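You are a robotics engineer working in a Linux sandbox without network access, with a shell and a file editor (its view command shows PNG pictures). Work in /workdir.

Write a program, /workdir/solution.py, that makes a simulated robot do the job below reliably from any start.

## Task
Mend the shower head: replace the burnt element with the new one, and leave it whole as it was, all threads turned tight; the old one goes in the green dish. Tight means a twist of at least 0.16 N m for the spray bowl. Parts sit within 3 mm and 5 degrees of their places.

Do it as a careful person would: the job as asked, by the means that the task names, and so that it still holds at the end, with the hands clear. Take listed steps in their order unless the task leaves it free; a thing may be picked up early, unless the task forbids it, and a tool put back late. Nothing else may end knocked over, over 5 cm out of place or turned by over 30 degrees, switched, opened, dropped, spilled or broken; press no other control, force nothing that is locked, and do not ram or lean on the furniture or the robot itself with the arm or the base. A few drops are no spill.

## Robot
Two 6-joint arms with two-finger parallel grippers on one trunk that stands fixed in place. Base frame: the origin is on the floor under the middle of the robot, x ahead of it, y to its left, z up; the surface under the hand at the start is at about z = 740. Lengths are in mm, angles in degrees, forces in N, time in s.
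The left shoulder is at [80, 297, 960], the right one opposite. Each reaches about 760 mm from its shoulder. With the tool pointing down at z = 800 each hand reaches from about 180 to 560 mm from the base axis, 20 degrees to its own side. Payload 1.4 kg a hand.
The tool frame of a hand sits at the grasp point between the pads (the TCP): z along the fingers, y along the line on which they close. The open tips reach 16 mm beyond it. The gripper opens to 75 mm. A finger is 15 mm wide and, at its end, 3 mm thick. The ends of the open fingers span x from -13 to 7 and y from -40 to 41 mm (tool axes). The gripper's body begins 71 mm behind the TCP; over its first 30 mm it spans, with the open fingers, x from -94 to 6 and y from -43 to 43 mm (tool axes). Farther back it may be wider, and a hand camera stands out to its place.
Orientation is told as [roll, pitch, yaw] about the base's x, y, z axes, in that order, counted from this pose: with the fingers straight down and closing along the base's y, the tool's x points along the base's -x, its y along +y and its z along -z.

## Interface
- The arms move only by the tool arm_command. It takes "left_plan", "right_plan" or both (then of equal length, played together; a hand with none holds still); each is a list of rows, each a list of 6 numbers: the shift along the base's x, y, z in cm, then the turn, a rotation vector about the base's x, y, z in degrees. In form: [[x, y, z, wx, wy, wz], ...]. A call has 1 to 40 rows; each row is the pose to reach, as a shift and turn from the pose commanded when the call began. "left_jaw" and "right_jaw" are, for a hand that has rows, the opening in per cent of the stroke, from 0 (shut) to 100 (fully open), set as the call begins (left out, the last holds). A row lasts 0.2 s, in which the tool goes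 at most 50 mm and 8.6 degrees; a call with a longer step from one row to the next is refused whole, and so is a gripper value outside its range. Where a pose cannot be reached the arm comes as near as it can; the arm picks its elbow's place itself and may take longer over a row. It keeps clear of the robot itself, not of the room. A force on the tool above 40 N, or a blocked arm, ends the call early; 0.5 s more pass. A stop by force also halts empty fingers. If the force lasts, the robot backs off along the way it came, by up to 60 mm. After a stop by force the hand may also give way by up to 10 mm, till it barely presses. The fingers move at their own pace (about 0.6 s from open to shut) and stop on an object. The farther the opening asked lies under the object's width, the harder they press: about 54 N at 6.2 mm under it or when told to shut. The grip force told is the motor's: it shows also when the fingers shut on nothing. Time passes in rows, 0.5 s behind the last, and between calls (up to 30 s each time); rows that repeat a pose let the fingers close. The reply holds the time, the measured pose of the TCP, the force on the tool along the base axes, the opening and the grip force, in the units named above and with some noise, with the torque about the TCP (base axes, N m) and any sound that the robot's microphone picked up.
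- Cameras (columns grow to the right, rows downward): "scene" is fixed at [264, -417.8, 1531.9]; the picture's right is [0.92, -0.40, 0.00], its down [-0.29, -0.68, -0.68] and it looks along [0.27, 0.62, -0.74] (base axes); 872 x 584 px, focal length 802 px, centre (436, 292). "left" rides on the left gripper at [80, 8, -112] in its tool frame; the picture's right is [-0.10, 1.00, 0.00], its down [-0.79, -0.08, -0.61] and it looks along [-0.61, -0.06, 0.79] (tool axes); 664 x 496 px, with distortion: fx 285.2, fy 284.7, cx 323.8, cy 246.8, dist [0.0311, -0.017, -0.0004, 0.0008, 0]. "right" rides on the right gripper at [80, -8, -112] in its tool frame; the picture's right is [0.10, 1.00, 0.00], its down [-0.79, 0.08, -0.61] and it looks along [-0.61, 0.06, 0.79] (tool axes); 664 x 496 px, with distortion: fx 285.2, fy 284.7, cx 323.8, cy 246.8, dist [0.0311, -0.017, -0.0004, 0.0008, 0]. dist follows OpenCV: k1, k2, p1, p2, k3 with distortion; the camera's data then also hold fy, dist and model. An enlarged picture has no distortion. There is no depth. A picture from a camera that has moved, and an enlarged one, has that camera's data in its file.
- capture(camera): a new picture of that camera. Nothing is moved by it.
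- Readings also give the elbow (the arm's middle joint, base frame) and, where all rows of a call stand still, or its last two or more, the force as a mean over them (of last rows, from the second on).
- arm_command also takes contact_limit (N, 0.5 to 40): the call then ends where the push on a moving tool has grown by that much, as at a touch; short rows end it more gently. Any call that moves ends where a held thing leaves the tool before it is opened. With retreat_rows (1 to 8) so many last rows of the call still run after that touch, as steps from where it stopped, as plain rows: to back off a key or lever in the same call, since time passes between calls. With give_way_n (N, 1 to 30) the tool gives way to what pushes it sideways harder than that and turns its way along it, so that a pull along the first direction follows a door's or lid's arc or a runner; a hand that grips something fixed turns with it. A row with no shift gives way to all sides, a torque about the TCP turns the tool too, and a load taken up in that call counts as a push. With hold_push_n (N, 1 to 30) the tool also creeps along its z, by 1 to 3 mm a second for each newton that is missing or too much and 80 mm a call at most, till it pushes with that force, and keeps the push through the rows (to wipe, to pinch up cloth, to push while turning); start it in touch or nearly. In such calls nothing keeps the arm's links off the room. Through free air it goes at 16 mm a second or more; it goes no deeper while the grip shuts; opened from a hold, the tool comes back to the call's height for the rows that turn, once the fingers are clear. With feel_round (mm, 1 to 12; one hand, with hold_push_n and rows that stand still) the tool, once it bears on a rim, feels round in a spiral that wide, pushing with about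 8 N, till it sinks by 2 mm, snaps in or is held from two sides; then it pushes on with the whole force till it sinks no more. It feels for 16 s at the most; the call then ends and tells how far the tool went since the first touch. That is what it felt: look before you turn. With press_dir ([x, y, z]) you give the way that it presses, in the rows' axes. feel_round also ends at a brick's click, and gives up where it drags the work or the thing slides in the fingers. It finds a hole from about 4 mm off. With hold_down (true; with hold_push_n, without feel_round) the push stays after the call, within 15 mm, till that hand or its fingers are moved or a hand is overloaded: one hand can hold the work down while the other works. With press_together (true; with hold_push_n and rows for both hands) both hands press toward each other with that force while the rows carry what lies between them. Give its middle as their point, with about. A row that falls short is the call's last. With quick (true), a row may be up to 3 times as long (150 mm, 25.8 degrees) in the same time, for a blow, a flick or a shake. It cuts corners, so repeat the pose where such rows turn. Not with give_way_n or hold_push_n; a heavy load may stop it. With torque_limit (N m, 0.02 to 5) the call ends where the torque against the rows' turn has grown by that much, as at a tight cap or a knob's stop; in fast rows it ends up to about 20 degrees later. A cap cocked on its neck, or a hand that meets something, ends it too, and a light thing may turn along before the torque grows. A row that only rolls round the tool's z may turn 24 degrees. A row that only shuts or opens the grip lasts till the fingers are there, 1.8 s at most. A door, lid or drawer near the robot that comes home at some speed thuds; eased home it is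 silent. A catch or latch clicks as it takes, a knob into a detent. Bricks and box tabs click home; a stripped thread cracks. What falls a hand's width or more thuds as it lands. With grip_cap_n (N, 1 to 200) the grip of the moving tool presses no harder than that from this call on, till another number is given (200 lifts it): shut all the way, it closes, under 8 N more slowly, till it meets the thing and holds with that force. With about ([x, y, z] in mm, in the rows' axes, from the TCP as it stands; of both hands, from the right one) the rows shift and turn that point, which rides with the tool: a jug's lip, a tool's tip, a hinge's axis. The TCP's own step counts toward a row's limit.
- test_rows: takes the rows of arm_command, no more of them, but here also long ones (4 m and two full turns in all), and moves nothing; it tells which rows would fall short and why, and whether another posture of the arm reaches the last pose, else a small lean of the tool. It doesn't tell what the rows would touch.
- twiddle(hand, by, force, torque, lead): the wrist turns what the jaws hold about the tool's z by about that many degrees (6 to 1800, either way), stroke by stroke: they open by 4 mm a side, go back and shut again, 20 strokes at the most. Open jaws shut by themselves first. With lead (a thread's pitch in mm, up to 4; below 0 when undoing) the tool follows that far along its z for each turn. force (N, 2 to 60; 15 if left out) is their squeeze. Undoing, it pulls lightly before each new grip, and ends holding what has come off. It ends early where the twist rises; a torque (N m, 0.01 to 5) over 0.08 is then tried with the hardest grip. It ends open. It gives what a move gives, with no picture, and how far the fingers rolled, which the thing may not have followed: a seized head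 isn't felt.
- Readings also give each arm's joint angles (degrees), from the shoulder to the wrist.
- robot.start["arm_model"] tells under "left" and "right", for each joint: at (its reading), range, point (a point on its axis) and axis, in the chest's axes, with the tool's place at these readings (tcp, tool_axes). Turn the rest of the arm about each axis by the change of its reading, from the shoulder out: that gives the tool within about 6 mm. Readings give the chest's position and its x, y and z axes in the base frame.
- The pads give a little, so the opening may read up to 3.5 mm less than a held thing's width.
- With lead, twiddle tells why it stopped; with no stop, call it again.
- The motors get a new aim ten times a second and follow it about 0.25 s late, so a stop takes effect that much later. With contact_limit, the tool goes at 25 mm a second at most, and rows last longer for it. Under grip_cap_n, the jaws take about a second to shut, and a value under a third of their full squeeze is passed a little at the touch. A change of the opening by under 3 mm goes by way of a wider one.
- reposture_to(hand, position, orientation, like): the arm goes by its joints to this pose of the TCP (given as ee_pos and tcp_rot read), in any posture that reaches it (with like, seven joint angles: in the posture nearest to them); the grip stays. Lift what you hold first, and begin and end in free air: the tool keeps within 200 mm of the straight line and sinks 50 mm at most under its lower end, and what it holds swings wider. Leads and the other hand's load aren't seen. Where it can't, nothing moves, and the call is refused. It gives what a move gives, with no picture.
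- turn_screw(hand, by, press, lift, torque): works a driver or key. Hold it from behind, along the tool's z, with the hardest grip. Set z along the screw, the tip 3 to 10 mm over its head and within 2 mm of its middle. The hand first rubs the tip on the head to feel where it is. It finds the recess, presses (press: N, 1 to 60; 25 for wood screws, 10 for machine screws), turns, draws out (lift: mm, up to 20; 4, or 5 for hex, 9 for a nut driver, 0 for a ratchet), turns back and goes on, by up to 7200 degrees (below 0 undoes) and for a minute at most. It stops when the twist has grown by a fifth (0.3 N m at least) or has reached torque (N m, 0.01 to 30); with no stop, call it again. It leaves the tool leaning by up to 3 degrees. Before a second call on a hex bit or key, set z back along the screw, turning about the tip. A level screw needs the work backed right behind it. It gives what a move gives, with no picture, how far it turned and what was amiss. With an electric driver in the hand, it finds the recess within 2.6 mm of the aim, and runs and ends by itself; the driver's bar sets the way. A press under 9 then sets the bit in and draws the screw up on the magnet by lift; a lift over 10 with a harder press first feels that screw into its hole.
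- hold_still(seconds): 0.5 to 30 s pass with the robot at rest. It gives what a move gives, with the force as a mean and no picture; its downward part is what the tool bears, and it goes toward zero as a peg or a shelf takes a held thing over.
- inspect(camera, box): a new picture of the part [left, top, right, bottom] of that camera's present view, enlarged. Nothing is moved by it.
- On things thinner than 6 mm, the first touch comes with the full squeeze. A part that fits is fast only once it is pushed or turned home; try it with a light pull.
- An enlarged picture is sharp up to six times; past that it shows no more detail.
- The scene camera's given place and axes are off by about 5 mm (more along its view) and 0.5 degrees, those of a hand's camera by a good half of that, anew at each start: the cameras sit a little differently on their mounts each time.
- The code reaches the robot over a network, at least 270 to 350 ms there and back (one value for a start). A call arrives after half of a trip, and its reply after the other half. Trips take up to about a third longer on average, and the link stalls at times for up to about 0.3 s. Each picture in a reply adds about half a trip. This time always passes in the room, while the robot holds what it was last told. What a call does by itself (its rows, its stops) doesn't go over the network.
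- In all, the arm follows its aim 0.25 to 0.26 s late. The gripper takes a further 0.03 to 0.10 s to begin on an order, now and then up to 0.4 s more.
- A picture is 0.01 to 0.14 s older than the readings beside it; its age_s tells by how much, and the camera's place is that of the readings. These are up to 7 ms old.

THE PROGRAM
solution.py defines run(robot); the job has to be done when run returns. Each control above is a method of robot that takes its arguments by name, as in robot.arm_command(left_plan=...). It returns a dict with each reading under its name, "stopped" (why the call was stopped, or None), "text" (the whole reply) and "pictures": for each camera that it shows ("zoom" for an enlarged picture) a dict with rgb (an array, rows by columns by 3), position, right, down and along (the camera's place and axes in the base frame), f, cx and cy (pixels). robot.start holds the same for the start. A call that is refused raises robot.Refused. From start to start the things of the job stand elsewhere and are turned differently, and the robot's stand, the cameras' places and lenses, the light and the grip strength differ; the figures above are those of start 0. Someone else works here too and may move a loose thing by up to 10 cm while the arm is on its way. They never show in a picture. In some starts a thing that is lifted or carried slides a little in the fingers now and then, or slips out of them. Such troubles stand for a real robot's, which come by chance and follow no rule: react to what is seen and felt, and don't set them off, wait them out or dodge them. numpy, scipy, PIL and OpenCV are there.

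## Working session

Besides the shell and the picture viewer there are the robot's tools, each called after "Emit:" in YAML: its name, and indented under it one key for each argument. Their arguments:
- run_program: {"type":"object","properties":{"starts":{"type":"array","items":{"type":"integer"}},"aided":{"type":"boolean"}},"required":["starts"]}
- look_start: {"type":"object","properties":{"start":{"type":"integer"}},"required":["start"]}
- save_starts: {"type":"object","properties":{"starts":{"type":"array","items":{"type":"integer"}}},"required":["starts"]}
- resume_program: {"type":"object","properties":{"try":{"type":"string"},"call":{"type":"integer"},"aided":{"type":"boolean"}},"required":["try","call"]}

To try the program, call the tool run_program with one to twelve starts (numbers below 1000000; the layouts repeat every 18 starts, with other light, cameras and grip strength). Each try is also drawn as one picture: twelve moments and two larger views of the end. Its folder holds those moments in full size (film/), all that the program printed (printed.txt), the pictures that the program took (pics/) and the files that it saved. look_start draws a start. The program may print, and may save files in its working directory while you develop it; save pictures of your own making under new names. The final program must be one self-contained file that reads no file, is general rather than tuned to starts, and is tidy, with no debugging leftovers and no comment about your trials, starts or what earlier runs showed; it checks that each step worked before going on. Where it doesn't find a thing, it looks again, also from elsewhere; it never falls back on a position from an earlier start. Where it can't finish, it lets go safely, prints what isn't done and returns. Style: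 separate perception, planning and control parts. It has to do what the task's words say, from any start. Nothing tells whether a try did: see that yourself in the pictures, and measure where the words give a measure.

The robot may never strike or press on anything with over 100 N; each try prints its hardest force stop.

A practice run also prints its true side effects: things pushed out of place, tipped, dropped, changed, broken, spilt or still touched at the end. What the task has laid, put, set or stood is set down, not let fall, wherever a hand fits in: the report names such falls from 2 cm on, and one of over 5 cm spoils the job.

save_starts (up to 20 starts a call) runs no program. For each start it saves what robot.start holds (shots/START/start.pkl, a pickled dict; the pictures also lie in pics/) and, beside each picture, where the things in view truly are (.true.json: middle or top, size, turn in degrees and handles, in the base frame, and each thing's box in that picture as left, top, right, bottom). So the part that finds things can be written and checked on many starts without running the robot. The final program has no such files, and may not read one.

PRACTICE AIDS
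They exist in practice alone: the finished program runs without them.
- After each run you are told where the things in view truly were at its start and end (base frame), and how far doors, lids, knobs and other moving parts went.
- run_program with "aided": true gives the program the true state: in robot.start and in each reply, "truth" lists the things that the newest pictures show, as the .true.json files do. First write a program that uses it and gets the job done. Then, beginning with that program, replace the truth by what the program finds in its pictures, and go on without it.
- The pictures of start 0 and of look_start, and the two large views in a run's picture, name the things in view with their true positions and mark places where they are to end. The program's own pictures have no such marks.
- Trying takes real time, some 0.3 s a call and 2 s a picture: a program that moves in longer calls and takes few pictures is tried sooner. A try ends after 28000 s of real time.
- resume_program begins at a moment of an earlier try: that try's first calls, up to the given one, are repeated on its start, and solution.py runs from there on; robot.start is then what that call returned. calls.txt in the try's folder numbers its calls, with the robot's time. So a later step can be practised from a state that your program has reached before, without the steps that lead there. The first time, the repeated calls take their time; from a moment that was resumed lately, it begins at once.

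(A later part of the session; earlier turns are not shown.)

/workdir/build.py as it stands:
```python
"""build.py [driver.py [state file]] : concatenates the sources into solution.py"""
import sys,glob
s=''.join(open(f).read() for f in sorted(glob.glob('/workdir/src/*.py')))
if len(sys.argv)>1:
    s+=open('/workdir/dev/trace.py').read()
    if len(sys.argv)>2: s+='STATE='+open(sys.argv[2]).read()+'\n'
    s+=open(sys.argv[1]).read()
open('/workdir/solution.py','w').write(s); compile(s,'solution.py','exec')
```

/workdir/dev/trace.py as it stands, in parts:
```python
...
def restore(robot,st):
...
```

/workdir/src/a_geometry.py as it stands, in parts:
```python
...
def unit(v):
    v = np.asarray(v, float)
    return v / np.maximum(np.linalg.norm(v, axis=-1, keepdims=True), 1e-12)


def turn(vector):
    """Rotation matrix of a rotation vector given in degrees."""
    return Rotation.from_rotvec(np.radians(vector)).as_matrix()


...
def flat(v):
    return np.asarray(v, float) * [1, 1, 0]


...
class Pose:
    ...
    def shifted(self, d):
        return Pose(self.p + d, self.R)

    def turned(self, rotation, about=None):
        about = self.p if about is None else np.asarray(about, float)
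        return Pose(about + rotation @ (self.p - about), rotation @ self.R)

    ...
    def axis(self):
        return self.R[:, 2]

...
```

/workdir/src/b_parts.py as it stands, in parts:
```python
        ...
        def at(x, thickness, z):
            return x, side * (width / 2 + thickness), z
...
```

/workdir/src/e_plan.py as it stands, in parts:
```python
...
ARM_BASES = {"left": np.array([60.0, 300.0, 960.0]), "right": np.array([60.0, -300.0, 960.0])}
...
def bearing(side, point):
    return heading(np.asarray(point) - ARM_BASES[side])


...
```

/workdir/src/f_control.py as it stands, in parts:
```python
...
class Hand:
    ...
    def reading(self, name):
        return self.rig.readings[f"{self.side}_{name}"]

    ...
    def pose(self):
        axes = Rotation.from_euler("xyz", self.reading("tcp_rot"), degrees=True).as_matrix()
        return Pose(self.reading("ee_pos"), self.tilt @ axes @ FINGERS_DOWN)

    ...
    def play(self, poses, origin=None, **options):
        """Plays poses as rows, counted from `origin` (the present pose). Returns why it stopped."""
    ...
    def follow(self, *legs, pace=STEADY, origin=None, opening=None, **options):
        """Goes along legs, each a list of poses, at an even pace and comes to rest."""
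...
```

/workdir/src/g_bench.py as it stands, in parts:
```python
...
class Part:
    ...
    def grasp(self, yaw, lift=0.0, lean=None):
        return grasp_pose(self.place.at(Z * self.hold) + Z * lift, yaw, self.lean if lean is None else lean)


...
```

```bash
cd /workdir && grep -v "inspect\|fit BOWL" runs/018_start14/printed.txt | cut -c1-210 | sed -n 14,175p
```

```text
      dots p=[524.8  36.9 792.5] tilt=[-0.   0.1] yaw=-28.4 share=1.00 n=102
[15] t=34.0 arm_ left 6 [-0.8 -1.6 -3.8 -0.5  0.  -0.2]  -> p=[520.0, 36.1, 879.9] r=[-2.2, -32.6, 30.7] F=[4.5, -4.3, 1.1] Tz=0.0 w=56.8 g=0.0 
      dots p=[524.3  35.8 792.9] tilt=[-0.   0.1] yaw=-28.5 share=0.99 n=101
[17] t=37.5 arm_ left 7 [ 0.7 -1.9  3.1 -0.5 -0.3 -0.1]  -> p=[521.6, 35.6, 884.1] r=[-3.0, -32.6, 31.3] F=[4.4, -4.9, 1.1] Tz=0.08 w=56.8 g=0.0 
      dots p=[524.8  37.3 792.9] tilt=[-0. -0.] yaw=-28.4 share=1.00 n=102
[19] t=41.4 arm_ left 8 [ -0.5   2.1   0.    0.    0.  -30. ]  -> p=[522.0, 35.4, 883.9] r=[-3.0, -32.1, 1.5] F=[4.6, -3.5, 0.1] Tz=0.05 w=56.8 g=0.1 
      dots p=[524.   37.6 793.4] tilt=[0.5 0.2] yaw=-28.3 share=0.99 n=103
[21] t=45.3 arm_ left 8 [  0.6   2.1   0.    0.    0.  -30. ]  -> p=[525.6, 36.3, 888.7] r=[-3.4, -33.2, -28.3] F=[-4.5, 1.7, 0.1] Tz=0.04 w=56.8 g=0.1 
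      dots p=[523.4  38.9 792. ] tilt=[ 0.7 -0.1] yaw=-28.4 share=0.95 n=98
[23] t=49.1 arm_ left 8 [  1.6   1.5   0.    0.    0.  -30. ]  -> p=[525.7, 37.7, 888.1] r=[-3.0, -33.0, -58.5] F=[-5.1, 1.8, -1.0] Tz=0.0 w=56.8 g=0.1 
      dots p=[524.1  40.5 791.3] tilt=[ 0.4 -0.5] yaw=-28.5 share=0.85 n=88
[25] t=52.9 arm_ left 8 [  2.1   0.5   0.   -0.   -0.  -30. ]  -> p=[530.2, 37.8, 888.2] r=[-3.0, -32.7, -88.6] F=[-4.7, 0.7, 0.1] Tz=0.04 w=56.8 g=0.1 
      dots p=[525.5  40.8 790.5] tilt=[ 0.2 -0.6] yaw=-28.5 share=0.99 n=102
[27] t=56.2 arm_ left 6 [-3.4  6.  -7.  -0.4 -2.8 -0.2]  -> p=[520.0, 44.4, 877.0] r=[-1.7, -33.1, -89.7] F=[6.5, -3.2, 0.4] Tz=0.02 w=56.8 g=0.1 
      dots p=[526.3  40.4 791.9] tilt=[-0.2  0. ] yaw=-28.5 share=0.98 n=97
[29] t=59.9 arm_ left 7 [ 4.6  0.8  5.4  0.  -1.4  0.1]  -> p=[525.9, 44.5, 881.9] r=[0.4, -33.2, -90.9] F=[5.1, -2.5, 0.0] Tz=-0.01 w=56.8 g=0.2 
      dots p=[525.9  40.4 791.8] tilt=[0.1 0. ] yaw=-28.5 share=0.99 n=102
[31] t=63.6 arm_ left 8 [-2.1 -0.6  0.   0.   0.  30. ]  -> p=[524.0, 46.0, 881.0] r=[0.5, -32.7, -62.0] F=[5.6, -1.3, 0.0] Tz=-0.05 w=56.8 g=0.1 
      dots p=[524.3  36.1 792.9] tilt=[-0.3  0.6] yaw=-28.6 share=0.87 n=89
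[33] t=67.3 arm_ left 8 [-1.6 -1.6  0.  -0.   0.  30. ]  -> p=[522.8, 44.1, 880.6] r=[1.3, -32.4, -32.5] F=[4.9, -2.1, 0.6] Tz=-0.03 w=56.8 g=0.0 
      dots p=[524.3  35.9 793.3] tilt=[-0.5  0.4] yaw=-28.5 share=0.95 n=97
[35] t=71.0 arm_ left 8 [-0.6 -2.1  0.   0.   0.  30. ]  -> p=[525.3, 40.2, 886.6] r=[1.1, -33.4, -2.4] F=[-3.6, 2.6, -0.5] Tz=-0.01 w=56.8 g=0.1 
      dots p=[523.8  35.5 791.8] tilt=[-0.4  0. ] yaw=-28.5 share=0.98 n=102
[37] t=74.9 arm_ left 8 [ 0.6 -2.1  0.  -0.   0.  30. ]  -> p=[526.0, 37.2, 886.4] r=[0.5, -33.0, 28.0] F=[-3.6, 3.9, -1.7] Tz=-0.06 w=56.8 g=0.0 
      dots p=[524.3  35.  791.3] tilt=[-0.5 -0.2] yaw=-28.6 share=1.00 n=103
[39] t=77.7 hold left   {'seconds': 0.5} -> p=[524.9, 37.9, 886.3] r=[0.9, -32.9, 28.2] F=[-4.8, 4.0, -1.4] Tz=-0.06 w=56.8 g=0.0 
=== checkpoint rehearsed at call 39
[40] t=79.0 arm_ left 2 [0. 0. 0. 0. 0. 0.] {'left_jaw': 76.0} -> p=[524.9, 37.8, 886.3] r=[0.9, -32.9, 28.2] F=[-3.6, 3.3, -1.8] Tz=-0.05 w=56.8 g=0.0 
[41] t=85.0 arm_ left 26 [  -1.4    1.    -6.7   -3.     2.1 -119.1]  -> p=[526.7, 42.9, 878.6] r=[-1.7, -32.4, -88.5] F=[-5.9, 2.4, -0.8] Tz=0.0 w=56.8 g=0.1 
      dots p=[521.7  39.4 790.6] tilt=[ 1.7 -0.8] yaw=-28.7 share=1.00 n=102
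[43] t=88.2 arm_ left 5 [ -3.1  -0.  -11.8  -0.6  -1.3  -1.1]  -> p=[517.0, 44.9, 863.9] r=[-2.5, -32.3, -88.9] F=[4.2, -0.7, 4.7] Tz=0.08 w=57.0 g=0.0 
      dots p=[524.5  37.2 791. ] tilt=[-0.1  0. ] yaw=-28.8 share=0.97 n=83
[45] t=92.0 arm_ left 8 [ 6.2 -3.   3.5 -0.7 -2.  -0.3]  -> p=[524.5, 40.0, 868.4] r=[0.9, -33.5, -91.4] F=[3.9, -1.1, 0.7] Tz=0.01 w=57.1 g=0.1 
      dots p=[524.5  37.5 791.5] tilt=[-0.   0.1] yaw=-28.8 share=1.00 n=91
[47] t=95.3 arm_ left 6 [-1.4  2.2 -0.5  0.4  0.8  0.5]  -> p=[523.6, 41.8, 867.7] r=[0.4, -33.3, -91.0] F=[5.3, -2.1, 0.1] Tz=0.03 w=57.1 g=0.2 
      dots p=[525.3  38.7 791.5] tilt=[-0. -0.] yaw=-28.7 share=0.98 n=88
[49] t=98.8 arm_ left 6 [0.8 1.4 1.6 0.2 0.3 0.3]  -> p=[523.3, 40.7, 872.2] r=[0.4, -33.3, -91.1] F=[1.7, 0.0, 1.2] Tz=-0.02 w=57.1 g=0.1 
      dots p=[524.2  37.8 791. ] tilt=[ 0.1 -0. ] yaw=-28.8 share=1.00 n=95
[51] t=101.8 arm_ left 5 [-0.1  1.8 -5.   0.2  0.5  0.5]  -> p=[525.3, 43.4, 868.1] r=[0.0, -33.2, -90.6] F=[-0.9, 0.0, 1.0] Tz=-0.01 w=57.1 g=0.1 
      dots p=[525.4  40.1 790.3] tilt=[ 0.1 -0.1] yaw=-28.5 share=1.00 n=93
[53] t=105.2 arm_ left 2 [0. 0. 0. 0. 0. 0.] {'grip_cap_n': 40.0, 'left_jaw': 0.0} -> p=[524.5, 42.9, 865.4] r=[-0.2, -33.2, -90.5] F=[-0.2, -0.1, 0.9] Tz=0.01 w=32.8 g=37.7 
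[54] t=111.2 arm_ left 26 [ -7.6 -11.9  -4.8  -2.8   1.7 120.7]  -> p=[520.2, 32.3, 866.1] r=[-2.9, -34.2, 30.8] F=[-3.4, 4.1, 5.4] Tz=-0.06 w=32.8 g=37.2 
      TRUE [('spray bowl', [525.0, 40.0, 825.0], 30.0, 0), ('shower housing', [557.0, 40.0, 775.0], -90.0, 0)]
[55] t=112.7 arm_ left 2 [0. 0. 0. 0. 0. 0.] {'left_jaw': 76.0} -> p=[518.5, 33.2, 863.9] r=[-2.9, -34.2, 31.5] F=[2.2, -2.6, 6.3] Tz=-0.08 w=56.8 g=0.1 
[56] t=118.1 arm_ left 23 [   4.     5.6   15.5    3.4    1.9 -120.3]  -> p=[522.5, 34.3, 877.2] r=[-1.5, -31.2, -88.4] F=[2.2, -1.3, 0.9] Tz=0.03 w=57.0 g=0.0 
      dots p=[524.8  37.8 792.2] tilt=[-0.2  0. ] yaw=91.4 share=0.98 n=101
turned 119.90448228791055
[58] t=121.2 arm_ left 6 [ 0.9  7.5 -8.7 -1.9 -1.2 -1.3]  -> p=[520.5, 45.8, 865.1] r=[-0.8, -31.6, -90.1] F=[5.7, -2.0, 0.5] Tz=0.02 w=57.0 g=0.0 
      dots p=[526.   39.7 792.8] tilt=[-0.1  0. ] yaw=91.6 share=0.98 n=85
[60] t=125.4 arm_ left 7 [ 4.6 -1.4  4.  -1.5 -0.7  0. ]  -> p=[525.2, 44.8, 868.5] r=[0.2, -33.3, -90.6] F=[4.0, -1.1, -0.3] Tz=0.02 w=57.0 g=0.0 
      dots p=[526.1  39.8 792.8] tilt=[ 0. -0.] yaw=91.6 share=0.99 n=88
[62] t=129.6 arm_ left 2 [0. 0. 0. 0. 0. 0.] {'grip_cap_n': 40.0, 'left_jaw': 0.0} -> p=[524.8, 44.4, 868.7] r=[0.3, -33.3, -90.8] F=[-1.2, 0.7, 0.9] Tz=0.03 w=33.0 g=34.0 
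[63] t=135.7 arm_ left 26 [ -7.6 -11.9  -4.8  -2.8   1.7 120.7]  -> p=[519.5, 31.0, 869.5] r=[-2.1, -33.7, 30.0] F=[-4.4, 5.3, -0.9] Tz=-0.04 w=33.0 g=34.9 
      TRUE [('spray bowl', [525.0, 40.0, 826.0], 150.0, 0), ('shower housing', [557.0, 40.0, 775.0], -89.0, 0)]
[64] t=137.2 arm_ left 2 [0. 0. 0. 0. 0. 0.] {'left_jaw': 76.0} -> p=[519.5, 31.2, 869.4] r=[-2.2, -33.7, 30.3] F=[-4.3, 3.9, 0.7] Tz=-0.02 w=57.1 g=0.2 
[65] t=142.9 arm_ left 24 [   3.6    7.5   12.6    2.3    1.6 -119.6]  -> p=[521.1, 37.0, 878.5] r=[-2.0, -32.0, -88.4] F=[5.0, -1.6, 1.1] Tz=0.0 w=57.1 g=0.0 
      dots p=[524.5  37.2 793.4] tilt=[ 0.  -0.1] yaw=-148.9 share=0.98 n=99
turned 239.40290130572427
[67] t=146.0 arm_ left 5 [ 2.1  4.7 -8.6 -1.1 -1.7 -1. ]  -> p=[522.3, 43.6, 868.1] r=[-0.3, -32.2, -90.3] F=[6.6, -2.2, 0.1] Tz=0.04 w=57.1 g=0.1 
      dots p=[526.   39.2 793.9] tilt=[-0.   0.1] yaw=-148.6 share=0.97 n=86
[69] t=149.5 arm_ left 6 [ 1.7  0.7  1.9 -0.8 -0.1  0. ]  -> p=[526.0, 44.2, 871.1] r=[0.4, -32.8, -90.7] F=[3.7, -2.0, 1.4] Tz=0.04 w=57.1 g=0.1 
      dots p=[526.   39.8 793.4] tilt=[ 0.1 -0. ] yaw=-148.6 share=1.00 n=91
[71] t=152.8 arm_ left 2 [0. 0. 0. 0. 0. 0.] {'grip_cap_n': 40.0, 'left_jaw': 0.0} -> p=[525.3, 44.2, 869.7] r=[0.2, -33.1, -90.7] F=[-0.7, 0.1, 0.3] Tz=0.04 w=33.1 g=38.3 
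[72] t=158.9 arm_ left 26 [ -7.6 -11.9  -4.8  -2.8   1.7 120.7]  -> p=[518.9, 31.2, 870.4] r=[-1.9, -33.2, 29.8] F=[-4.7, 4.9, 0.1] Tz=-0.08 w=33.1 g=38.2 
      TRUE [('spray bowl', [524.0, 39.0, 827.0], -91.0, 0), ('shower housing', [556.0, 40.0, 775.0], -89.0, 0)]
[73] t=160.3 arm_ left 2 [0. 0. 0. 0. 0. 0.] {'left_jaw': 76.0} -> p=[517.5, 32.2, 867.5] r=[-1.8, -33.0, 30.3] F=[-3.7, 2.8, -1.6] Tz=0.0 w=56.8 g=0.1 
[74] t=165.8 arm_ left 23 [   5.1    6.2   15.     1.6    1.1 -119.8]  -> p=[526.0, 37.1, 883.9] r=[-1.0, -32.4, -88.9] F=[-6.0, 1.7, -0.9] Tz=0.03 w=56.8 g=0.1 
      dots p=[524.1  38.3 793.7] tilt=[ 0.1 -0.1] yaw=-29.3 share=0.98 n=102
turned 358.6684553481367
[76] t=169.4 arm_ left 7 [ -2.7   5.4 -14.1  -0.7  -0.8  -0.9]  -> p=[518.1, 45.5, 866.8] r=[-1.6, -32.0, -89.4] F=[4.3, -1.4, 4.1] Tz=0.07 w=56.9 g=0.0 
      dots p=[525.3  39.4 793.9] tilt=[-0.1 -0. ] yaw=-29.2 share=0.96 n=82
[78] t=173.1 arm_ left 8 [ 6.3 -1.7  3.8 -1.  -1.3 -0.3]  -> p=[527.5, 42.0, 875.3] r=[1.0, -33.2, -91.3] F=[0.1, 0.2, 1.0] Tz=0.07 w=57.3 g=0.1 
      dots p=[524.7  39.2 793.5] tilt=[0.1 0.1] yaw=-29.2 share=0.99 n=97
[80] t=176.3 arm_ left 5 [-3.6  1.8 -5.7  0.1  1.   0.2]  -> p=[524.3, 43.8, 869.5] r=[-0.2, -33.3, -90.6] F=[-0.1, -1.3, 0.8] Tz=0.05 w=57.3 g=0.1 
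      dots p=[525.2  39.6 793.3] tilt=[-0.  -0.1] yaw=-29.2 share=0.99 n=90
[82] t=179.4 arm_ left 2 [0. 0. 0. 0. 0. 0.] {'grip_cap_n': 40.0, 'left_jaw': 0.0} -> p=[523.9, 43.0, 868.7] r=[-0.3, -33.5, -90.6] F=[-1.2, 0.2, 3.0] Tz=-0.01 w=33.2 g=37.9 
[83] t=185.5 arm_ left 26 [ -7.6 -11.9  -4.8  -2.8   1.7 120.7]  -> p=[520.0, 33.1, 869.2] r=[-3.0, -34.7, 29.9] F=[-3.9, 2.9, 7.0] Tz=-0.14 w=33.2 g=38.1 
      TRUE [('spray bowl', [525.0, 40.0, 828.0], 28.0, 0), ('shower housing', [556.0, 40.0, 775.0], -89.0, 0)]
[84] t=186.9 arm_ left 2 [0. 0. 0. 0. 0. 0.] {'left_jaw': 76.0} -> p=[520.6, 32.4, 866.9] r=[-3.4, -34.5, 30.9] F=[-1.1, 1.4, 4.0] Tz=-0.05 w=56.9 g=0.0 
[85] t=192.4 arm_ left 23 [   2.2    7.7   15.3    4.     1.9 -119.4]  -> p=[516.6, 38.5, 874.8] r=[-1.9, -30.9, -88.2] F=[5.8, -1.8, 0.4] Tz=0.05 w=56.9 g=0.0 
      dots p=[524.2  36.8 796. ] tilt=[-0.2  0.1] yaw=89.9 share=0.99 n=96
turned 477.6817531297761
[87] t=196.0 arm_ left 7 [ 6.   2.8 -2.5 -2.2 -1.6 -1.2]  -> p=[522.4, 43.6, 870.9] r=[0.2, -31.8, -90.4] F=[3.5, -2.1, -0.2] Tz=0.03 w=56.9 g=0.1 
      dots p=[525.2  38.9 796.1] tilt=[0.  0.1] yaw=90.1 share=0.99 n=91
[89] t=199.4 arm_ left 6 [ 1.8 -0.1  1.4 -1.3  0.1 -0.2]  -> p=[526.6, 43.6, 876.0] r=[0.6, -33.6, -91.1] F=[0.1, 0.8, 0.5] Tz=0.02 w=56.9 g=0.1 
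      dots p=[525.1  39.7 794.7] tilt=[ 0.2 -0.1] yaw=90.1 share=0.99 n=95
[91] t=202.6 arm_ left 5 [-2.2  0.4 -5.   0.5  0.6  0.3]  -> p=[521.5, 42.9, 867.8] r=[-0.4, -33.3, -90.7] F=[6.6, -2.5, 0.6] Tz=0.0 w=56.9 g=0.0 
      dots p=[524.2  36.9 795.6] tilt=[-0.1 -0. ] yaw=89.9 share=0.98 n=83
[93] t=206.1 arm_ left 7 [ 1.7 -1.3  4.3  0.2 -0.3  0.4]  -> p=[524.9, 42.1, 875.4] r=[0.5, -33.6, -91.2] F=[3.7, -0.9, 0.6] Tz=-0.04 w=56.9 g=0.1 
      dots p=[523.9  37.4 795.3] tilt=[ 0.1 -0. ] yaw=90.0 share=0.97 n=93
[95] t=209.5 arm_ left 6 [-2.   0.3 -4.   0.5  0.6  0.4]  -> p=[522.7, 41.9, 872.3] r=[-0.1, -33.0, -90.5] F=[0.7, 1.1, -0.3] Tz=-0.06 w=56.9 g=0.0 
      dots p=[524.5  37.3 794.9] tilt=[-0.  0.] yaw=90.0 share=0.96 n=90
[97] t=212.9 arm_ left 2 [0. 0. 0. 0. 0. 0.] {'grip_cap_n': 40.0, 'left_jaw': 0.0} -> p=[523.1, 42.3, 872.3] r=[-0.1, -33.0, -90.4] F=[-1.9, 0.5, -0.4] Tz=-0.03 w=33.0 g=37.3 
[98] t=218.9 arm_ left 26 [ -7.6 -11.9  -4.8  -2.8   1.7 120.7]  -> p=[519.0, 31.0, 872.8] r=[-2.7, -33.7, 30.7] F=[-3.5, 3.5, 5.1] Tz=-0.08 w=33.0 g=37.5 
      TRUE [('spray bowl', [525.0, 39.0, 829.0], 148.0, 0), ('shower housing', [556.0, 39.0, 775.0], -90.0, 0)]
[99] t=220.6 arm_ left 2 [0. 0. 0. 0. 0. 0.] {'left_jaw': 76.0} -> p=[517.9, 30.6, 870.1] r=[-3.0, -33.4, 31.8] F=[-0.7, 0.3, 1.3] Tz=-0.03 w=56.9 g=0.0 
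[100] t=226.3 arm_ left 24 [   5.1    8.2   13.7    2.9    1.  -120.6]  -> p=[518.5, 38.4, 877.5] r=[-2.4, -30.9, -88.2] F=[5.6, -2.3, 0.4] Tz=0.01 w=56.9 g=0.1 
      dots p=[524.5  36.3 797. ] tilt=[-0.2  0. ] yaw=-150.1 share=0.98 n=95
turned 597.5855116744995
[102] t=229.7 arm_ left 6 [ 4.2  2.5 -4.1 -2.2 -2.  -1.1]  -> p=[523.8, 41.8, 873.6] r=[0.3, -32.3, -90.5] F=[4.4, -1.0, 1.1] Tz=0.06 w=56.9 g=0.1 
      dots p=[525.3  38.8 796.6] tilt=[0.1 0.1] yaw=-149.8 share=0.97 n=92
[104] t=233.1 arm_ left 6 [ 0.4  1.5 -0.8 -0.9  0.4 -0.1]  -> p=[524.3, 43.4, 872.4] r=[-0.1, -33.2, -90.2] F=[6.2, -2.5, 0.2] Tz=0.05 w=56.9 g=0.0 
      dots p=[525.8  38.9 796.9] tilt=[-0. -0.] yaw=-149.8 share=0.98 n=89
[106] t=236.8 arm_ left 2 [0. 0. 0. 0. 0. 0.] {'grip_cap_n': 40.0, 'left_jaw': 0.0} -> p=[524.9, 42.3, 875.1] r=[0.0, -33.6, -90.8] F=[-7.1, 2.2, -0.4] Tz=-0.01 w=32.8 g=34.5 
[107] t=242.8 arm_ left 26 [ -7.6 -11.9  -4.8  -2.8   1.7 120.7]  -> p=[520.0, 31.2, 875.1] r=[-2.1, -34.3, 29.8] F=[-6.0, 4.1, 4.0] Tz=-0.11 w=32.7 g=33.9 
      TRUE [('spray bowl', [525.0, 39.0, 830.0], -92.0, 0), ('shower housing', [556.0, 39.0, 774.0], -89.0, 0)]
[108] t=244.3 arm_ left 2 [0. 0. 0. 0. 0. 0.] {'left_jaw': 76.0} -> p=[519.2, 30.8, 873.6] r=[-2.4, -34.2, 30.8] F=[-0.6, 0.0, 1.5] Tz=-0.04 w=56.8 g=0.0 
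[109] t=250.0 arm_ left 24 [   3.7    7.1   11.7    2.7    2.1 -119.9]  -> p=[518.6, 37.5, 878.0] r=[-2.5, -31.4, -88.7] F=[2.6, -1.0, -0.7] Tz=0.03 w=56.8 g=0.0 
      dots p=[524.6  36.6 797.8] tilt=[-0.1 -0.1] yaw=-30.3 share=0.98 n=96
turned 717.0759605897651
[111] t=253.4 arm_ left 6 [ 4.3  3.1 -3.7 -1.7 -2.1 -0.5]  -> p=[524.5, 41.2, 875.3] r=[0.2, -32.2, -90.1] F=[6.7, -2.6, 0.2] Tz=0.05 w=56.8 g=0.1 
      dots p=[525.7  38.6 798.1] tilt=[0.  0.1] yaw=-30.0 share=0.97 n=91
[113] t=256.9 arm_ left 6 [-0.3  2.2 -1.  -1.   0.2 -0.4]  -> p=[524.6, 43.1, 874.1] r=[0.6, -33.1, -90.8] F=[2.8, -2.2, 0.2] Tz=0.02 w=56.8 g=0.1 
      dots p=[525.2  38.6 797.6] tilt=[ 0.1 -0. ] yaw=-30.0 share=0.98 n=91
[115] t=260.7 arm_ left 2 [0. 0. 0. 0. 0. 0.] {'grip_cap_n': 40.0, 'left_jaw': 0.0} -> p=[525.1, 42.9, 876.3] r=[0.4, -33.5, -90.9] F=[-6.8, 1.5, -0.1] Tz=-0.03 w=32.7 g=37.4 
[116] t=266.8 arm_ left 26 [ -7.6 -11.9  -4.8  -2.8   1.7 120.7]  -> p=[519.6, 31.2, 876.5] r=[-1.6, -34.1, 29.5] F=[-5.0, 5.2, 0.9] Tz=-0.09 w=32.7 g=37.4 
      TRUE [('spray bowl', [525.0, 39.0, 831.0], 28.0, 0), ('shower housing', [556.0, 40.0, 775.0], -89.0, 0)]
[117] t=268.2 arm_ left 2 [0. 0. 0. 0. 0. 0.] {'left_jaw': 76.0} -> p=[519.5, 30.3, 874.5] r=[-1.7, -34.0, 29.9] F=[-0.9, 0.9, 0.3] Tz=-0.05 w=56.8 g=0.1 
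[118] t=273.9 arm_ left 24 [   4.1    7.5   11.8    2.     2.3 -119.4]  -> p=[524.3, 36.0, 886.2] r=[-1.4, -32.1, -88.8] F=[-5.1, 1.6, 0.2] Tz=0.03 w=56.8 g=0.1 
      dots p=[523.5  37.2 797.6] tilt=[ 0.1 -0.1] yaw=89.1 share=0.98 n=101
turned 836.2385084187661
[120] t=277.4 arm_ left 6 [ -1.6   5.3 -12.3  -0.9  -1.1  -0.9]  -> p=[516.7, 43.5, 870.6] r=[-1.5, -31.9, -89.4] F=[5.4, -0.9, 4.1] Tz=0.05 w=56.9 g=0.0 
      dots p=[525.5  39.2 798.4] tilt=[-0.1  0. ] yaw=89.4 share=0.99 n=88
[122] t=281.1 arm_ left 8 [ 7.7  0.1  3.8 -1.2 -1.2 -0.3]  -> p=[528.5, 45.0, 879.4] r=[1.2, -33.0, -91.3] F=[0.6, -0.5, 1.3] Tz=0.03 w=56.8 g=0.0 
      dots p=[525.   39.3 797.1] tilt=[0.1 0. ] yaw=89.4 share=0.98 n=96
[124] t=284.3 arm_ left 5 [-4.4 -1.  -5.8 -0.   1.1  0.2]  -> p=[522.5, 43.8, 869.9] r=[-0.3, -33.0, -90.7] F=[4.1, -1.6, 3.9] Tz=0.0 w=57.1 g=0.1 
      dots p=[524.5  37.3 798. ] tilt=[-0.  0.] yaw=89.1 share=0.98 n=84
[126] t=287.9 arm_ left 7 [ 0.7 -1.9  4.5 -0.1 -0.2  0.4]  -> p=[525.4, 43.0, 875.5] r=[0.3, -33.3, -90.8] F=[1.5, -1.8, 0.5] Tz=-0.02 w=56.9 g=0.0 
      dots p=[524.3  37.4 798.1] tilt=[0. 0.] yaw=89.2 share=0.99 n=91
[128] t=291.3 arm_ left 6 [-2.  -0.6 -1.   0.2  0.4  0.2]  -> p=[522.8, 40.8, 874.4] r=[-0.3, -33.2, -90.5] F=[3.7, -1.0, 2.3] Tz=-0.03 w=56.9 g=0.0 
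      dots p=[524.   36.6 798.1] tilt=[-0. -0.] yaw=89.0 share=0.98 n=90
[130] t=295.1 arm_ left 2 [0. 0. 0. 0. 0. 0.] {'grip_cap_n': 40.0, 'left_jaw': 0.0} -> p=[522.6, 40.2, 873.2] r=[-0.3, -33.2, -90.3] F=[1.2, 0.5, 0.2] Tz=0.02 w=32.8 g=34.5 
[131] t=301.2 arm_ left 26 [ -7.6 -11.9  -4.8  -2.8   1.7 120.7]  -> p=[518.5, 30.6, 873.7] r=[-3.3, -34.1, 31.4] F=[-4.0, 5.4, 2.6] Tz=-0.06 w=32.8 g=34.2 
      TRUE [('spray bowl', [524.0, 39.0, 832.0], 148.0, 1), ('shower housing', [556.0, 39.0, 775.0], -90.0, 0)]
[132] t=302.6 hold left   {'seconds': 0.5} -> p=[518.5, 30.7, 873.7] r=[-3.4, -34.1, 31.7] F=[-3.0, 4.2, 1.7] Tz=-0.05 w=32.8 g=34.2 
=== checkpoint last at call 132
[133] t=304.2 arm_ left 4 [ 0.  0. 13.  0.  0.  0.]  -> p=[516.6, 29.7, 881.2] r=[-3.1, -33.5, 31.6] F=[-1.3, 2.9, -1.1] Tz=-0.02 w=32.8 g=34.7 
      dots p=[526.7  30.2 793. ] tilt=[-0.7 -0.1] yaw=28.8 share=0.64 n=68
      fit HOUSING_SIDE p=[530.3  32.3 743.1] d=[ 0.9 -3.1  0.4] tilt=[-0.   0.1 57.3] yaw=-29.1 share=0.60 n=128
      TRUE [('spray bowl', [521.0, 37.0, 838.0], 148.0, 0), ('shower housing', [556.0, 39.0, 774.0], -90.0, 0)]
gap [-2.1 -3.7 49.9]
[135] t=307.4 hold left   {'seconds': 0.5} -> p=[516.6, 29.5, 881.2] r=[-3.1, -33.5, 31.6] F=[-1.9, 1.3, -1.6] Tz=0.0 w=32.8 g=34.3 
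=== checkpoint free at call 135
[136] t=311.1 arm_ left 14 [  1.6   3.   45.1   1.6   1.9 -60.5]  -> p=[517.7, 31.9, 922.7] r=[-1.3, -31.4, -28.4] F=[1.9, -1.5, -1.4] Tz=0.03 w=32.8 g=35.1 
[137] t=315.8 arm_ left 18 [111.2 200.5 -79.6  -0.4  -1.2  22.4]  -> p=[628.6, 226.7, 850.2] r=[-2.3, -33.6, -6.3] F=[-6.8, 1.0, -0.6] Tz=0.02 w=35.1 g=34.0 ['heard: pop']
      dots p=[609.7 234.2 790.3] tilt=[22.3 -6.9] yaw=140.7 share=0.03 n=3
[139] t=318.6 arm_ left 4 [  0.5   5.6 -13.1   0.9   1.1   1. ]  -> p=[635.8, 226.8, 846.9] r=[-3.2, -34.1, -5.5] F=[-6.5, -0.8, 5.8] Tz=-0.03 w=34.9 g=32.7 ['heard: thud, thud']
[140] t=321.5 arm_ left 10 [0. 0. 0. 0. 0. 0.] {'hold_push_n': 3.0, 'press_dir': [0, 0, -1]} -> p=[636.5, 226.6, 847.5] r=[-3.2, -34.2, -5.5] F=[-4.9, -0.2, 3.5] Tz=-0.02 w=35.0 g=33.2 
[141] t=322.9 arm_ left 2 [0. 0. 0. 0. 0. 0.] {'left_jaw': 76.0} -> p=[630.1, 234.0, 840.9] r=[-1.1, -32.3, -5.7] F=[-5.6, 1.1, 0.3] Tz=0.0 w=56.7 g=0.1 
[142] t=324.4 arm_ left 3 [ 0.  0. 30.  0.  0.  0.]  -> p=[630.5, 235.2, 865.0] r=[-1.1, -31.7, -5.8] F=[2.4, 0.4, -0.6] Tz=0.0 w=56.7 g=0.1 
      dots p=[633.3 228.2 767. ] tilt=[-3.5 -7.2] yaw=172.4 share=0.02 n=2
Traceback (most recent call last):
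  File "solution.py", line 1255, in run
    j.put_down(L,j.parking_place(L,j.bowl)); tr('bowl','housing')
    ~~~~~~~~~~^^^^^^^^^^^^^^^^^^^^^^^^^^^^^
  File "solution.py", line 1065, in put_down
    self.sight(hand, part, 10)
    ~~~~~~~~~~^^^^^^^^^^^^^^^^
```

```bash
cd /workdir && cat > dev/x2.py <<'EOF'
def run(robot):
    j=restore(robot,STATE); L=j.left
    import io,contextlib
    rng=np.random.default_rng(1)
    for yaw,lean,lift in ((-30,54,25),(-85,32,16)):
        L.follow([j.bowl.grasp(yaw,lift,lean)])
        out=turn(Z*bearing('left',L.pose.p))@X
        shapes={'hop':[Z*5,Z*10,Z*10,Z*5,0*Z,0*Z],
                'slow':[Z*5,Z*10,Z*10,Z*7,Z*5,Z*3.5,Z*2.2,Z*1.2,Z*0.5,0*Z,0*Z],
                'in':[(Z+0.7*out)*k for k in (4,8,8,5,3,1.5,0.5,0,0)],
                'out':[(Z*0.5-out)*k for k in (4,8,8,5,3,1.5,0.5,0,0)],
                'plainslow':None}
        for name,sh in shapes.items():
            errs=[];F=[]
            for k in range(11):
                want=rng.uniform(-2,2,3) if k%2==0 else -want; t=L.pose
                rows=[t.shifted(want*min(1,(i+1)/3)+d) for i,d in enumerate(sh)] if sh is not None else [t.shifted(want*f) for f in (.25,.5,.75,1,1)]
                with contextlib.redirect_stdout(io.StringIO()): L.play(rows)
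                e=L.pose.p-t.p-want
                if k: errs.append([e@out,e@np.cross(Z,out),e[2]]); F.append(round(float(np.array(L.reading('wrist_force'))@out),1))
            print(yaw,name,'std',np.std(errs,0).round(2).tolist(),'mean',np.mean(errs,0),'z',np.array(errs)[:,2],F)
EOF
python build.py dev/x2.py runs/018_start14/state_rehearsed.txt
```

```text
(no output)
```

Emit:
resume_program:
  try: "018_start14"
  call: 39
  aided: true

```text
start 14: the program ran to its end; ended at 354 s after 112 calls; force stops 0; side effects: none; picture: runs/019_start14/film.png
truly, at the start (base frame, mm): new element middle [433.0, -92.0, 776.0], turned 23.0 degrees; spray bowl middle [525.0, 40.0, 824.0], turned -90.0 degrees; scrap dish top [525.0, -225.0, 756.0], turned -90.0 degrees; green dish middle [525.0, -225.0, 763.0], turned -90.0 degrees; shower housing middle [556.0, 40.0, 774.0], turned -90.0 degrees; shower work board middle [585.0, 40.0, 761.0], turned -90.0 degrees
truly, at the end (base frame, mm): new element middle [433.0, -92.0, 776.0], turned 23.0 degrees; spray bowl middle [525.0, 40.0, 824.0], turned -90.0 degrees; scrap dish top [525.0, -225.0, 756.0], turned -90.0 degrees; shower housing middle [556.0, 40.0, 774.0], turned -90.0 degrees; shower work board middle [585.0, 40.0, 761.0], turned -90.0 degrees; green dish middle [525.0, -225.0, 763.0], turned -90.0 degrees; shower leaflet middle [878.0, 32.0, 873.0], turned -92.0 degrees
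[40] t=80.0 arm_ left 14 [ -4.9  -1.5   7.   -4.1 -23.1 -58.4]  -> p=[518.1, 38.9, 888.1] r=[-4.8, -54.2, -25.4] F=[3.3, -2.5, -1.2] Tz=0.04 w=57.2 g=0.0 
-30 hop std [0.58, 0.87, 1.01] mean [-0.   0.1  0.2] z [-0.4  2.1 -0.3  0.5 -1.2 -0.4 -0.3  0.1  2.   0.1] [0.3, 0.4, -0.1, -0.5, 0.5, -0.4, -0.4, 0.2, -0.2, -0.7]
-30 slow std [0.22, 0.78, 0.96] mean [ 0.  -0.   0.1] z [-1.1  1.4 -0.4  1.7 -0.9  0.  -1.   0.7 -0.5  0.6] [-1.5, -0.4, -1.5, 0.1, 0.2, -1.4, -0.7, 0.3, -0.6, -0.5]
-30 in std [1.14, 0.91, 2.71] mean [0.1 0.  0.3] z [ 2.8 -3.4  3.3 -1.8  1.3 -2.1  1.6 -3.7  4.1  0.9] [0.2, 3.9, 0.6, 0.9, 1.6, 2.1, 1.3, 4.3, 1.0, 0.6]
-30 out std [1.02, 0.78, 1.53] mean [-0.  -0.  -0.2] z [-1.9  1.2 -1.2  2.1 -2.3  1.   0.8  1.3 -1.4 -1.5] [-3.4, -4.4, -3.9, -1.6, -4.2, -3.7, -3.5, -3.7, -4.1, -3.0]
-30 plainslow std [0.71, 0.59, 1.48] mean [ 0.1  0.1 -0.2] z [-0.9 -2.9  2.8 -0.1  0.7 -1.5  0.   0.6 -1.2  0.7] [2.2, 4.7, -4.1, -3.2, -1.7, 1.7, -2.2, -1.9, 3.4, 2.5]
[96] t=218.6 arm_ left 13 [  0.4   5.2  -9.3  19.5   9.6 -54.6]  -> p=[525.3, 38.3, 886.0] r=[0.0, -34.6, -84.2] F=[-4.3, 0.9, -1.1] Tz=0.04 w=57.2 g=0.0 
-85 hop std [0.81, 0.53, 2.36] mean [-0.1 -0.1 -0.3] z [-4.7 -1.   2.9 -1.3  3.   1.9 -1.8 -2.2 -0.9  1.2] [3.3, 5.8, 2.7, 5.2, 1.4, 0.3, 2.6, 2.5, 5.5, 5.0]
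-85 slow std [0.99, 1.01, 2.73] mean [-0.   0.  -0.2] z [-5.3  0.3  4.5 -0.9 -2.1 -1.2  2.8 -1.6 -1.2  2.9] [6.3, 5.2, 1.7, 0.0, 4.2, 1.1, 1.5, -2.9, 5.7, 3.4]
-85 in std [0.72, 0.54, 0.77] mean [-0.1  0.  -0.1] z [-0.5 -0.3 -0.7  0.9  0.3 -1.4  1.2 -0.9  0.4 -0.4] [6.6, 4.7, 6.5, 5.9, 6.4, 6.8, 6.6, 6.3, 5.4, 5.9]
-85 out std [1.26, 0.52, 0.49] mean [-0.1  0.   0. ] z [ 1.1 -0.4  0.1 -0.8 -0.2  0.5  0.4 -0.  -0.1 -0.1] [-6.3, -5.9, -6.1, -6.7, -6.1, -6.5, -6.2, -6.0, -6.3, -6.4]
-85 plainslow std [1.3, 0.63, 1.99] mean [-0.3 -0.  -0.4] z [ 0.1 -1.4  1.6 -2.3  0.9 -0.9  2.2  1.7 -2.2 -4.1] [-5.1, 0.2, -5.7, 3.6, -3.1, 1.7, -5.9, -2.6, -2.2, 5.9]
```

```bash
cd /workdir && cat > dev/x2.py <<'EOF'
def run(robot):
    j=restore(robot,STATE); L=j.left
    import io,contextlib
    rng=np.random.default_rng(1)
    B=ARM_BASES['left']
    for yaw,lean,lift in ((-30,54,25),(-85,32,16),(25,32,16)):
        L.follow([j.bowl.grasp(yaw,lift,lean)])
        t=L.pose
        W=t.at([-43.9,0,-166.3]); out=unit(flat(W-B)); ac=np.cross(Z,out)
        d=unit(t.axis-(t.axis@ac)*ac); P=W-73.7*d
        up=unit(np.cross(P-B-20*out,ac)); print(up)
        def A(t,f): return t.shifted(up*12*f)
        def Bv(t,f): return A(t,f).turned(turn(Z*0.5*f),B)
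        def C(t,f): return Bv(t,f).turned(turn(np.cross(d,ac)*1.3*f),W)
        fast=[.5,1,1,.5,0,0]; slow=[.5,1,1,.6,.3,.12,0,0]
        for name,fn,fs in (('A fast',A,fast),('A slow',A,slow),('B slow',Bv,slow),('C slow',C,slow)):
            errs=[];F=[]
            for k in range(13):
                want=rng.uniform(-2,2,3) if k%2==0 else -want; t=L.pose
                rows=[fn(t.shifted(want*min(1,(i+1)/3)),f) for i,f in enumerate(fs)]
                with contextlib.redirect_stdout(io.StringIO()): L.play(rows)
                e=L.pose.p-t.p-want
                if k: errs.append([e@out,e@np.cross(Z,out),e[2]]); F.append(round(float(np.array(L.reading('wrist_force'))@out),1))
            print(yaw,name,'std',np.std(errs,0).round(2).tolist(),F)
EOF
python build.py dev/x2.py runs/018_start14/state_rehearsed.txt
```

```text
(no output)
```

Emit:
resume_program:
  try: "018_start14"
  call: 39
  aided: true

```text
start 14: the program ran to its end; ended at 457 s after 159 calls; force stops 0; side effects: none; picture: runs/020_start14/film.png
truly, at the start (base frame, mm): new element middle [433.0, -92.0, 776.0], turned 23.0 degrees; spray bowl middle [525.0, 40.0, 824.0], turned -90.0 degrees; scrap dish top [525.0, -225.0, 756.0], turned -90.0 degrees; green dish middle [525.0, -225.0, 763.0], turned -90.0 degrees; shower housing middle [556.0, 40.0, 774.0], turned -90.0 degrees; shower work board middle [585.0, 40.0, 761.0], turned -90.0 degrees
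truly, at the end (base frame, mm): new element middle [433.0, -92.0, 776.0], turned 23.0 degrees; spray bowl middle [525.0, 40.0, 824.0], turned -90.0 degrees; scrap dish top [525.0, -225.0, 756.0], turned -90.0 degrees; shower housing middle [556.0, 40.0, 774.0], turned -90.0 degrees; shower work board middle [585.0, 40.0, 761.0], turned -90.0 degrees; green dish middle [525.0, -225.0, 763.0], turned -90.0 degrees; shower leaflet middle [878.0, 32.0, 873.0], turned -92.0 degrees
[40] t=79.9 arm_ left 14 [ -4.9  -1.5   7.   -4.1 -23.1 -58.4]  -> p=[517.7, 38.8, 887.6] r=[-4.9, -54.0, -25.6] F=[2.8, -2.1, -1.4] Tz=0.04 w=57.2 g=0.0 
[-0.3  0.1  1. ]
-30 A fast std [0.99, 0.76, 1.64] [-1.9, -1.5, -0.2, -2.9, -1.6, -2.8, -1.7, -0.9, -0.7, -2.3, -1.3, 0.0]
-30 A slow std [0.54, 0.8, 1.13] [-1.6, -1.9, -3.7, -1.2, -2.3, -2.5, -1.1, -4.1, 0.0, -3.1, -1.1, -1.0]
-30 B slow std [0.71, 1.38, 1.22] [0.1, -1.0, -0.1, -3.3, -2.3, -2.7, -0.6, -2.3, -0.7, -3.1, -0.8, -3.4]
-30 C slow std [0.64, 0.77, 1.15] [0.4, -1.9, 0.2, -0.7, 0.1, -3.5, -3.4, 0.6, -0.3, -0.8, -2.2, -4.1]
[93] t=206.0 arm_ left 13 [ 10.3  -0.5  -8.7  18.8   9.8 -54.9]  -> p=[527.9, 35.5, 885.6] r=[-0.5, -35.0, -84.1] F=[-5.3, 1.1, -0.3] Tz=0.07 w=57.2 g=0.0 
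[-0.3  0.1  0.9]
-85 A fast std [0.59, 0.52, 0.85] [-3.5, -6.0, -3.7, -5.1, -4.5, -4.2, -4.0, -6.2, -6.1, -6.7, -0.1, -1.4]
-85 A slow std [0.61, 0.52, 0.68] [-2.1, 0.2, 0.7, -4.0, -1.6, -5.3, 0.6, -5.4, -3.0, 1.5, -3.3, -4.6]
-85 B slow std [0.6, 0.35, 0.91] [-0.5, -5.5, -1.6, -0.2, -4.1, 0.6, 0.6, -0.5, -0.1, -2.6, 2.0, -6.2]
-85 C slow std [1.69, 0.65, 1.52] [-0.1, -3.0, -7.3, 1.3, 2.3, -3.6, -6.5, -6.1, -6.5, -4.9, -5.1, 2.1]
[146] t=334.2 arm_ left 23 [ -5.4  -6.6  -2.5   2.8  -1.1 109.9]  -> p=[520.2, 29.1, 885.7] r=[1.1, -34.4, 23.1] F=[-5.2, 4.2, -0.1] Tz=-0.05 w=57.2 g=0.1 
[-0.3  0.2  0.9]
25 A fast std [0.71, 0.61, 0.67] [-3.5, -4.6, 0.5, -3.7, 0.1, -1.1, -3.6, 0.2, -0.1, -4.5, -3.9, -0.1]
25 A slow std [0.73, 0.7, 1.21] [0.2, -0.6, 1.6, -3.9, 0.1, 0.2, -4.1, -3.2, -4.7, -6.2, -6.3, -6.8]
25 B slow std [0.81, 1.15, 1.41] [-4.8, -6.7, -1.1, 1.6, 1.7, -1.3, -0.6, -5.6, 0.5, 0.1, 2.3, 0.7]
25 C slow std [0.96, 0.86, 1.37] [1.7, -1.9, -7.1, -4.8, 1.9, 0.9, -2.7, -2.9, 3.9, -6.6, 0.7, -7.7]
```

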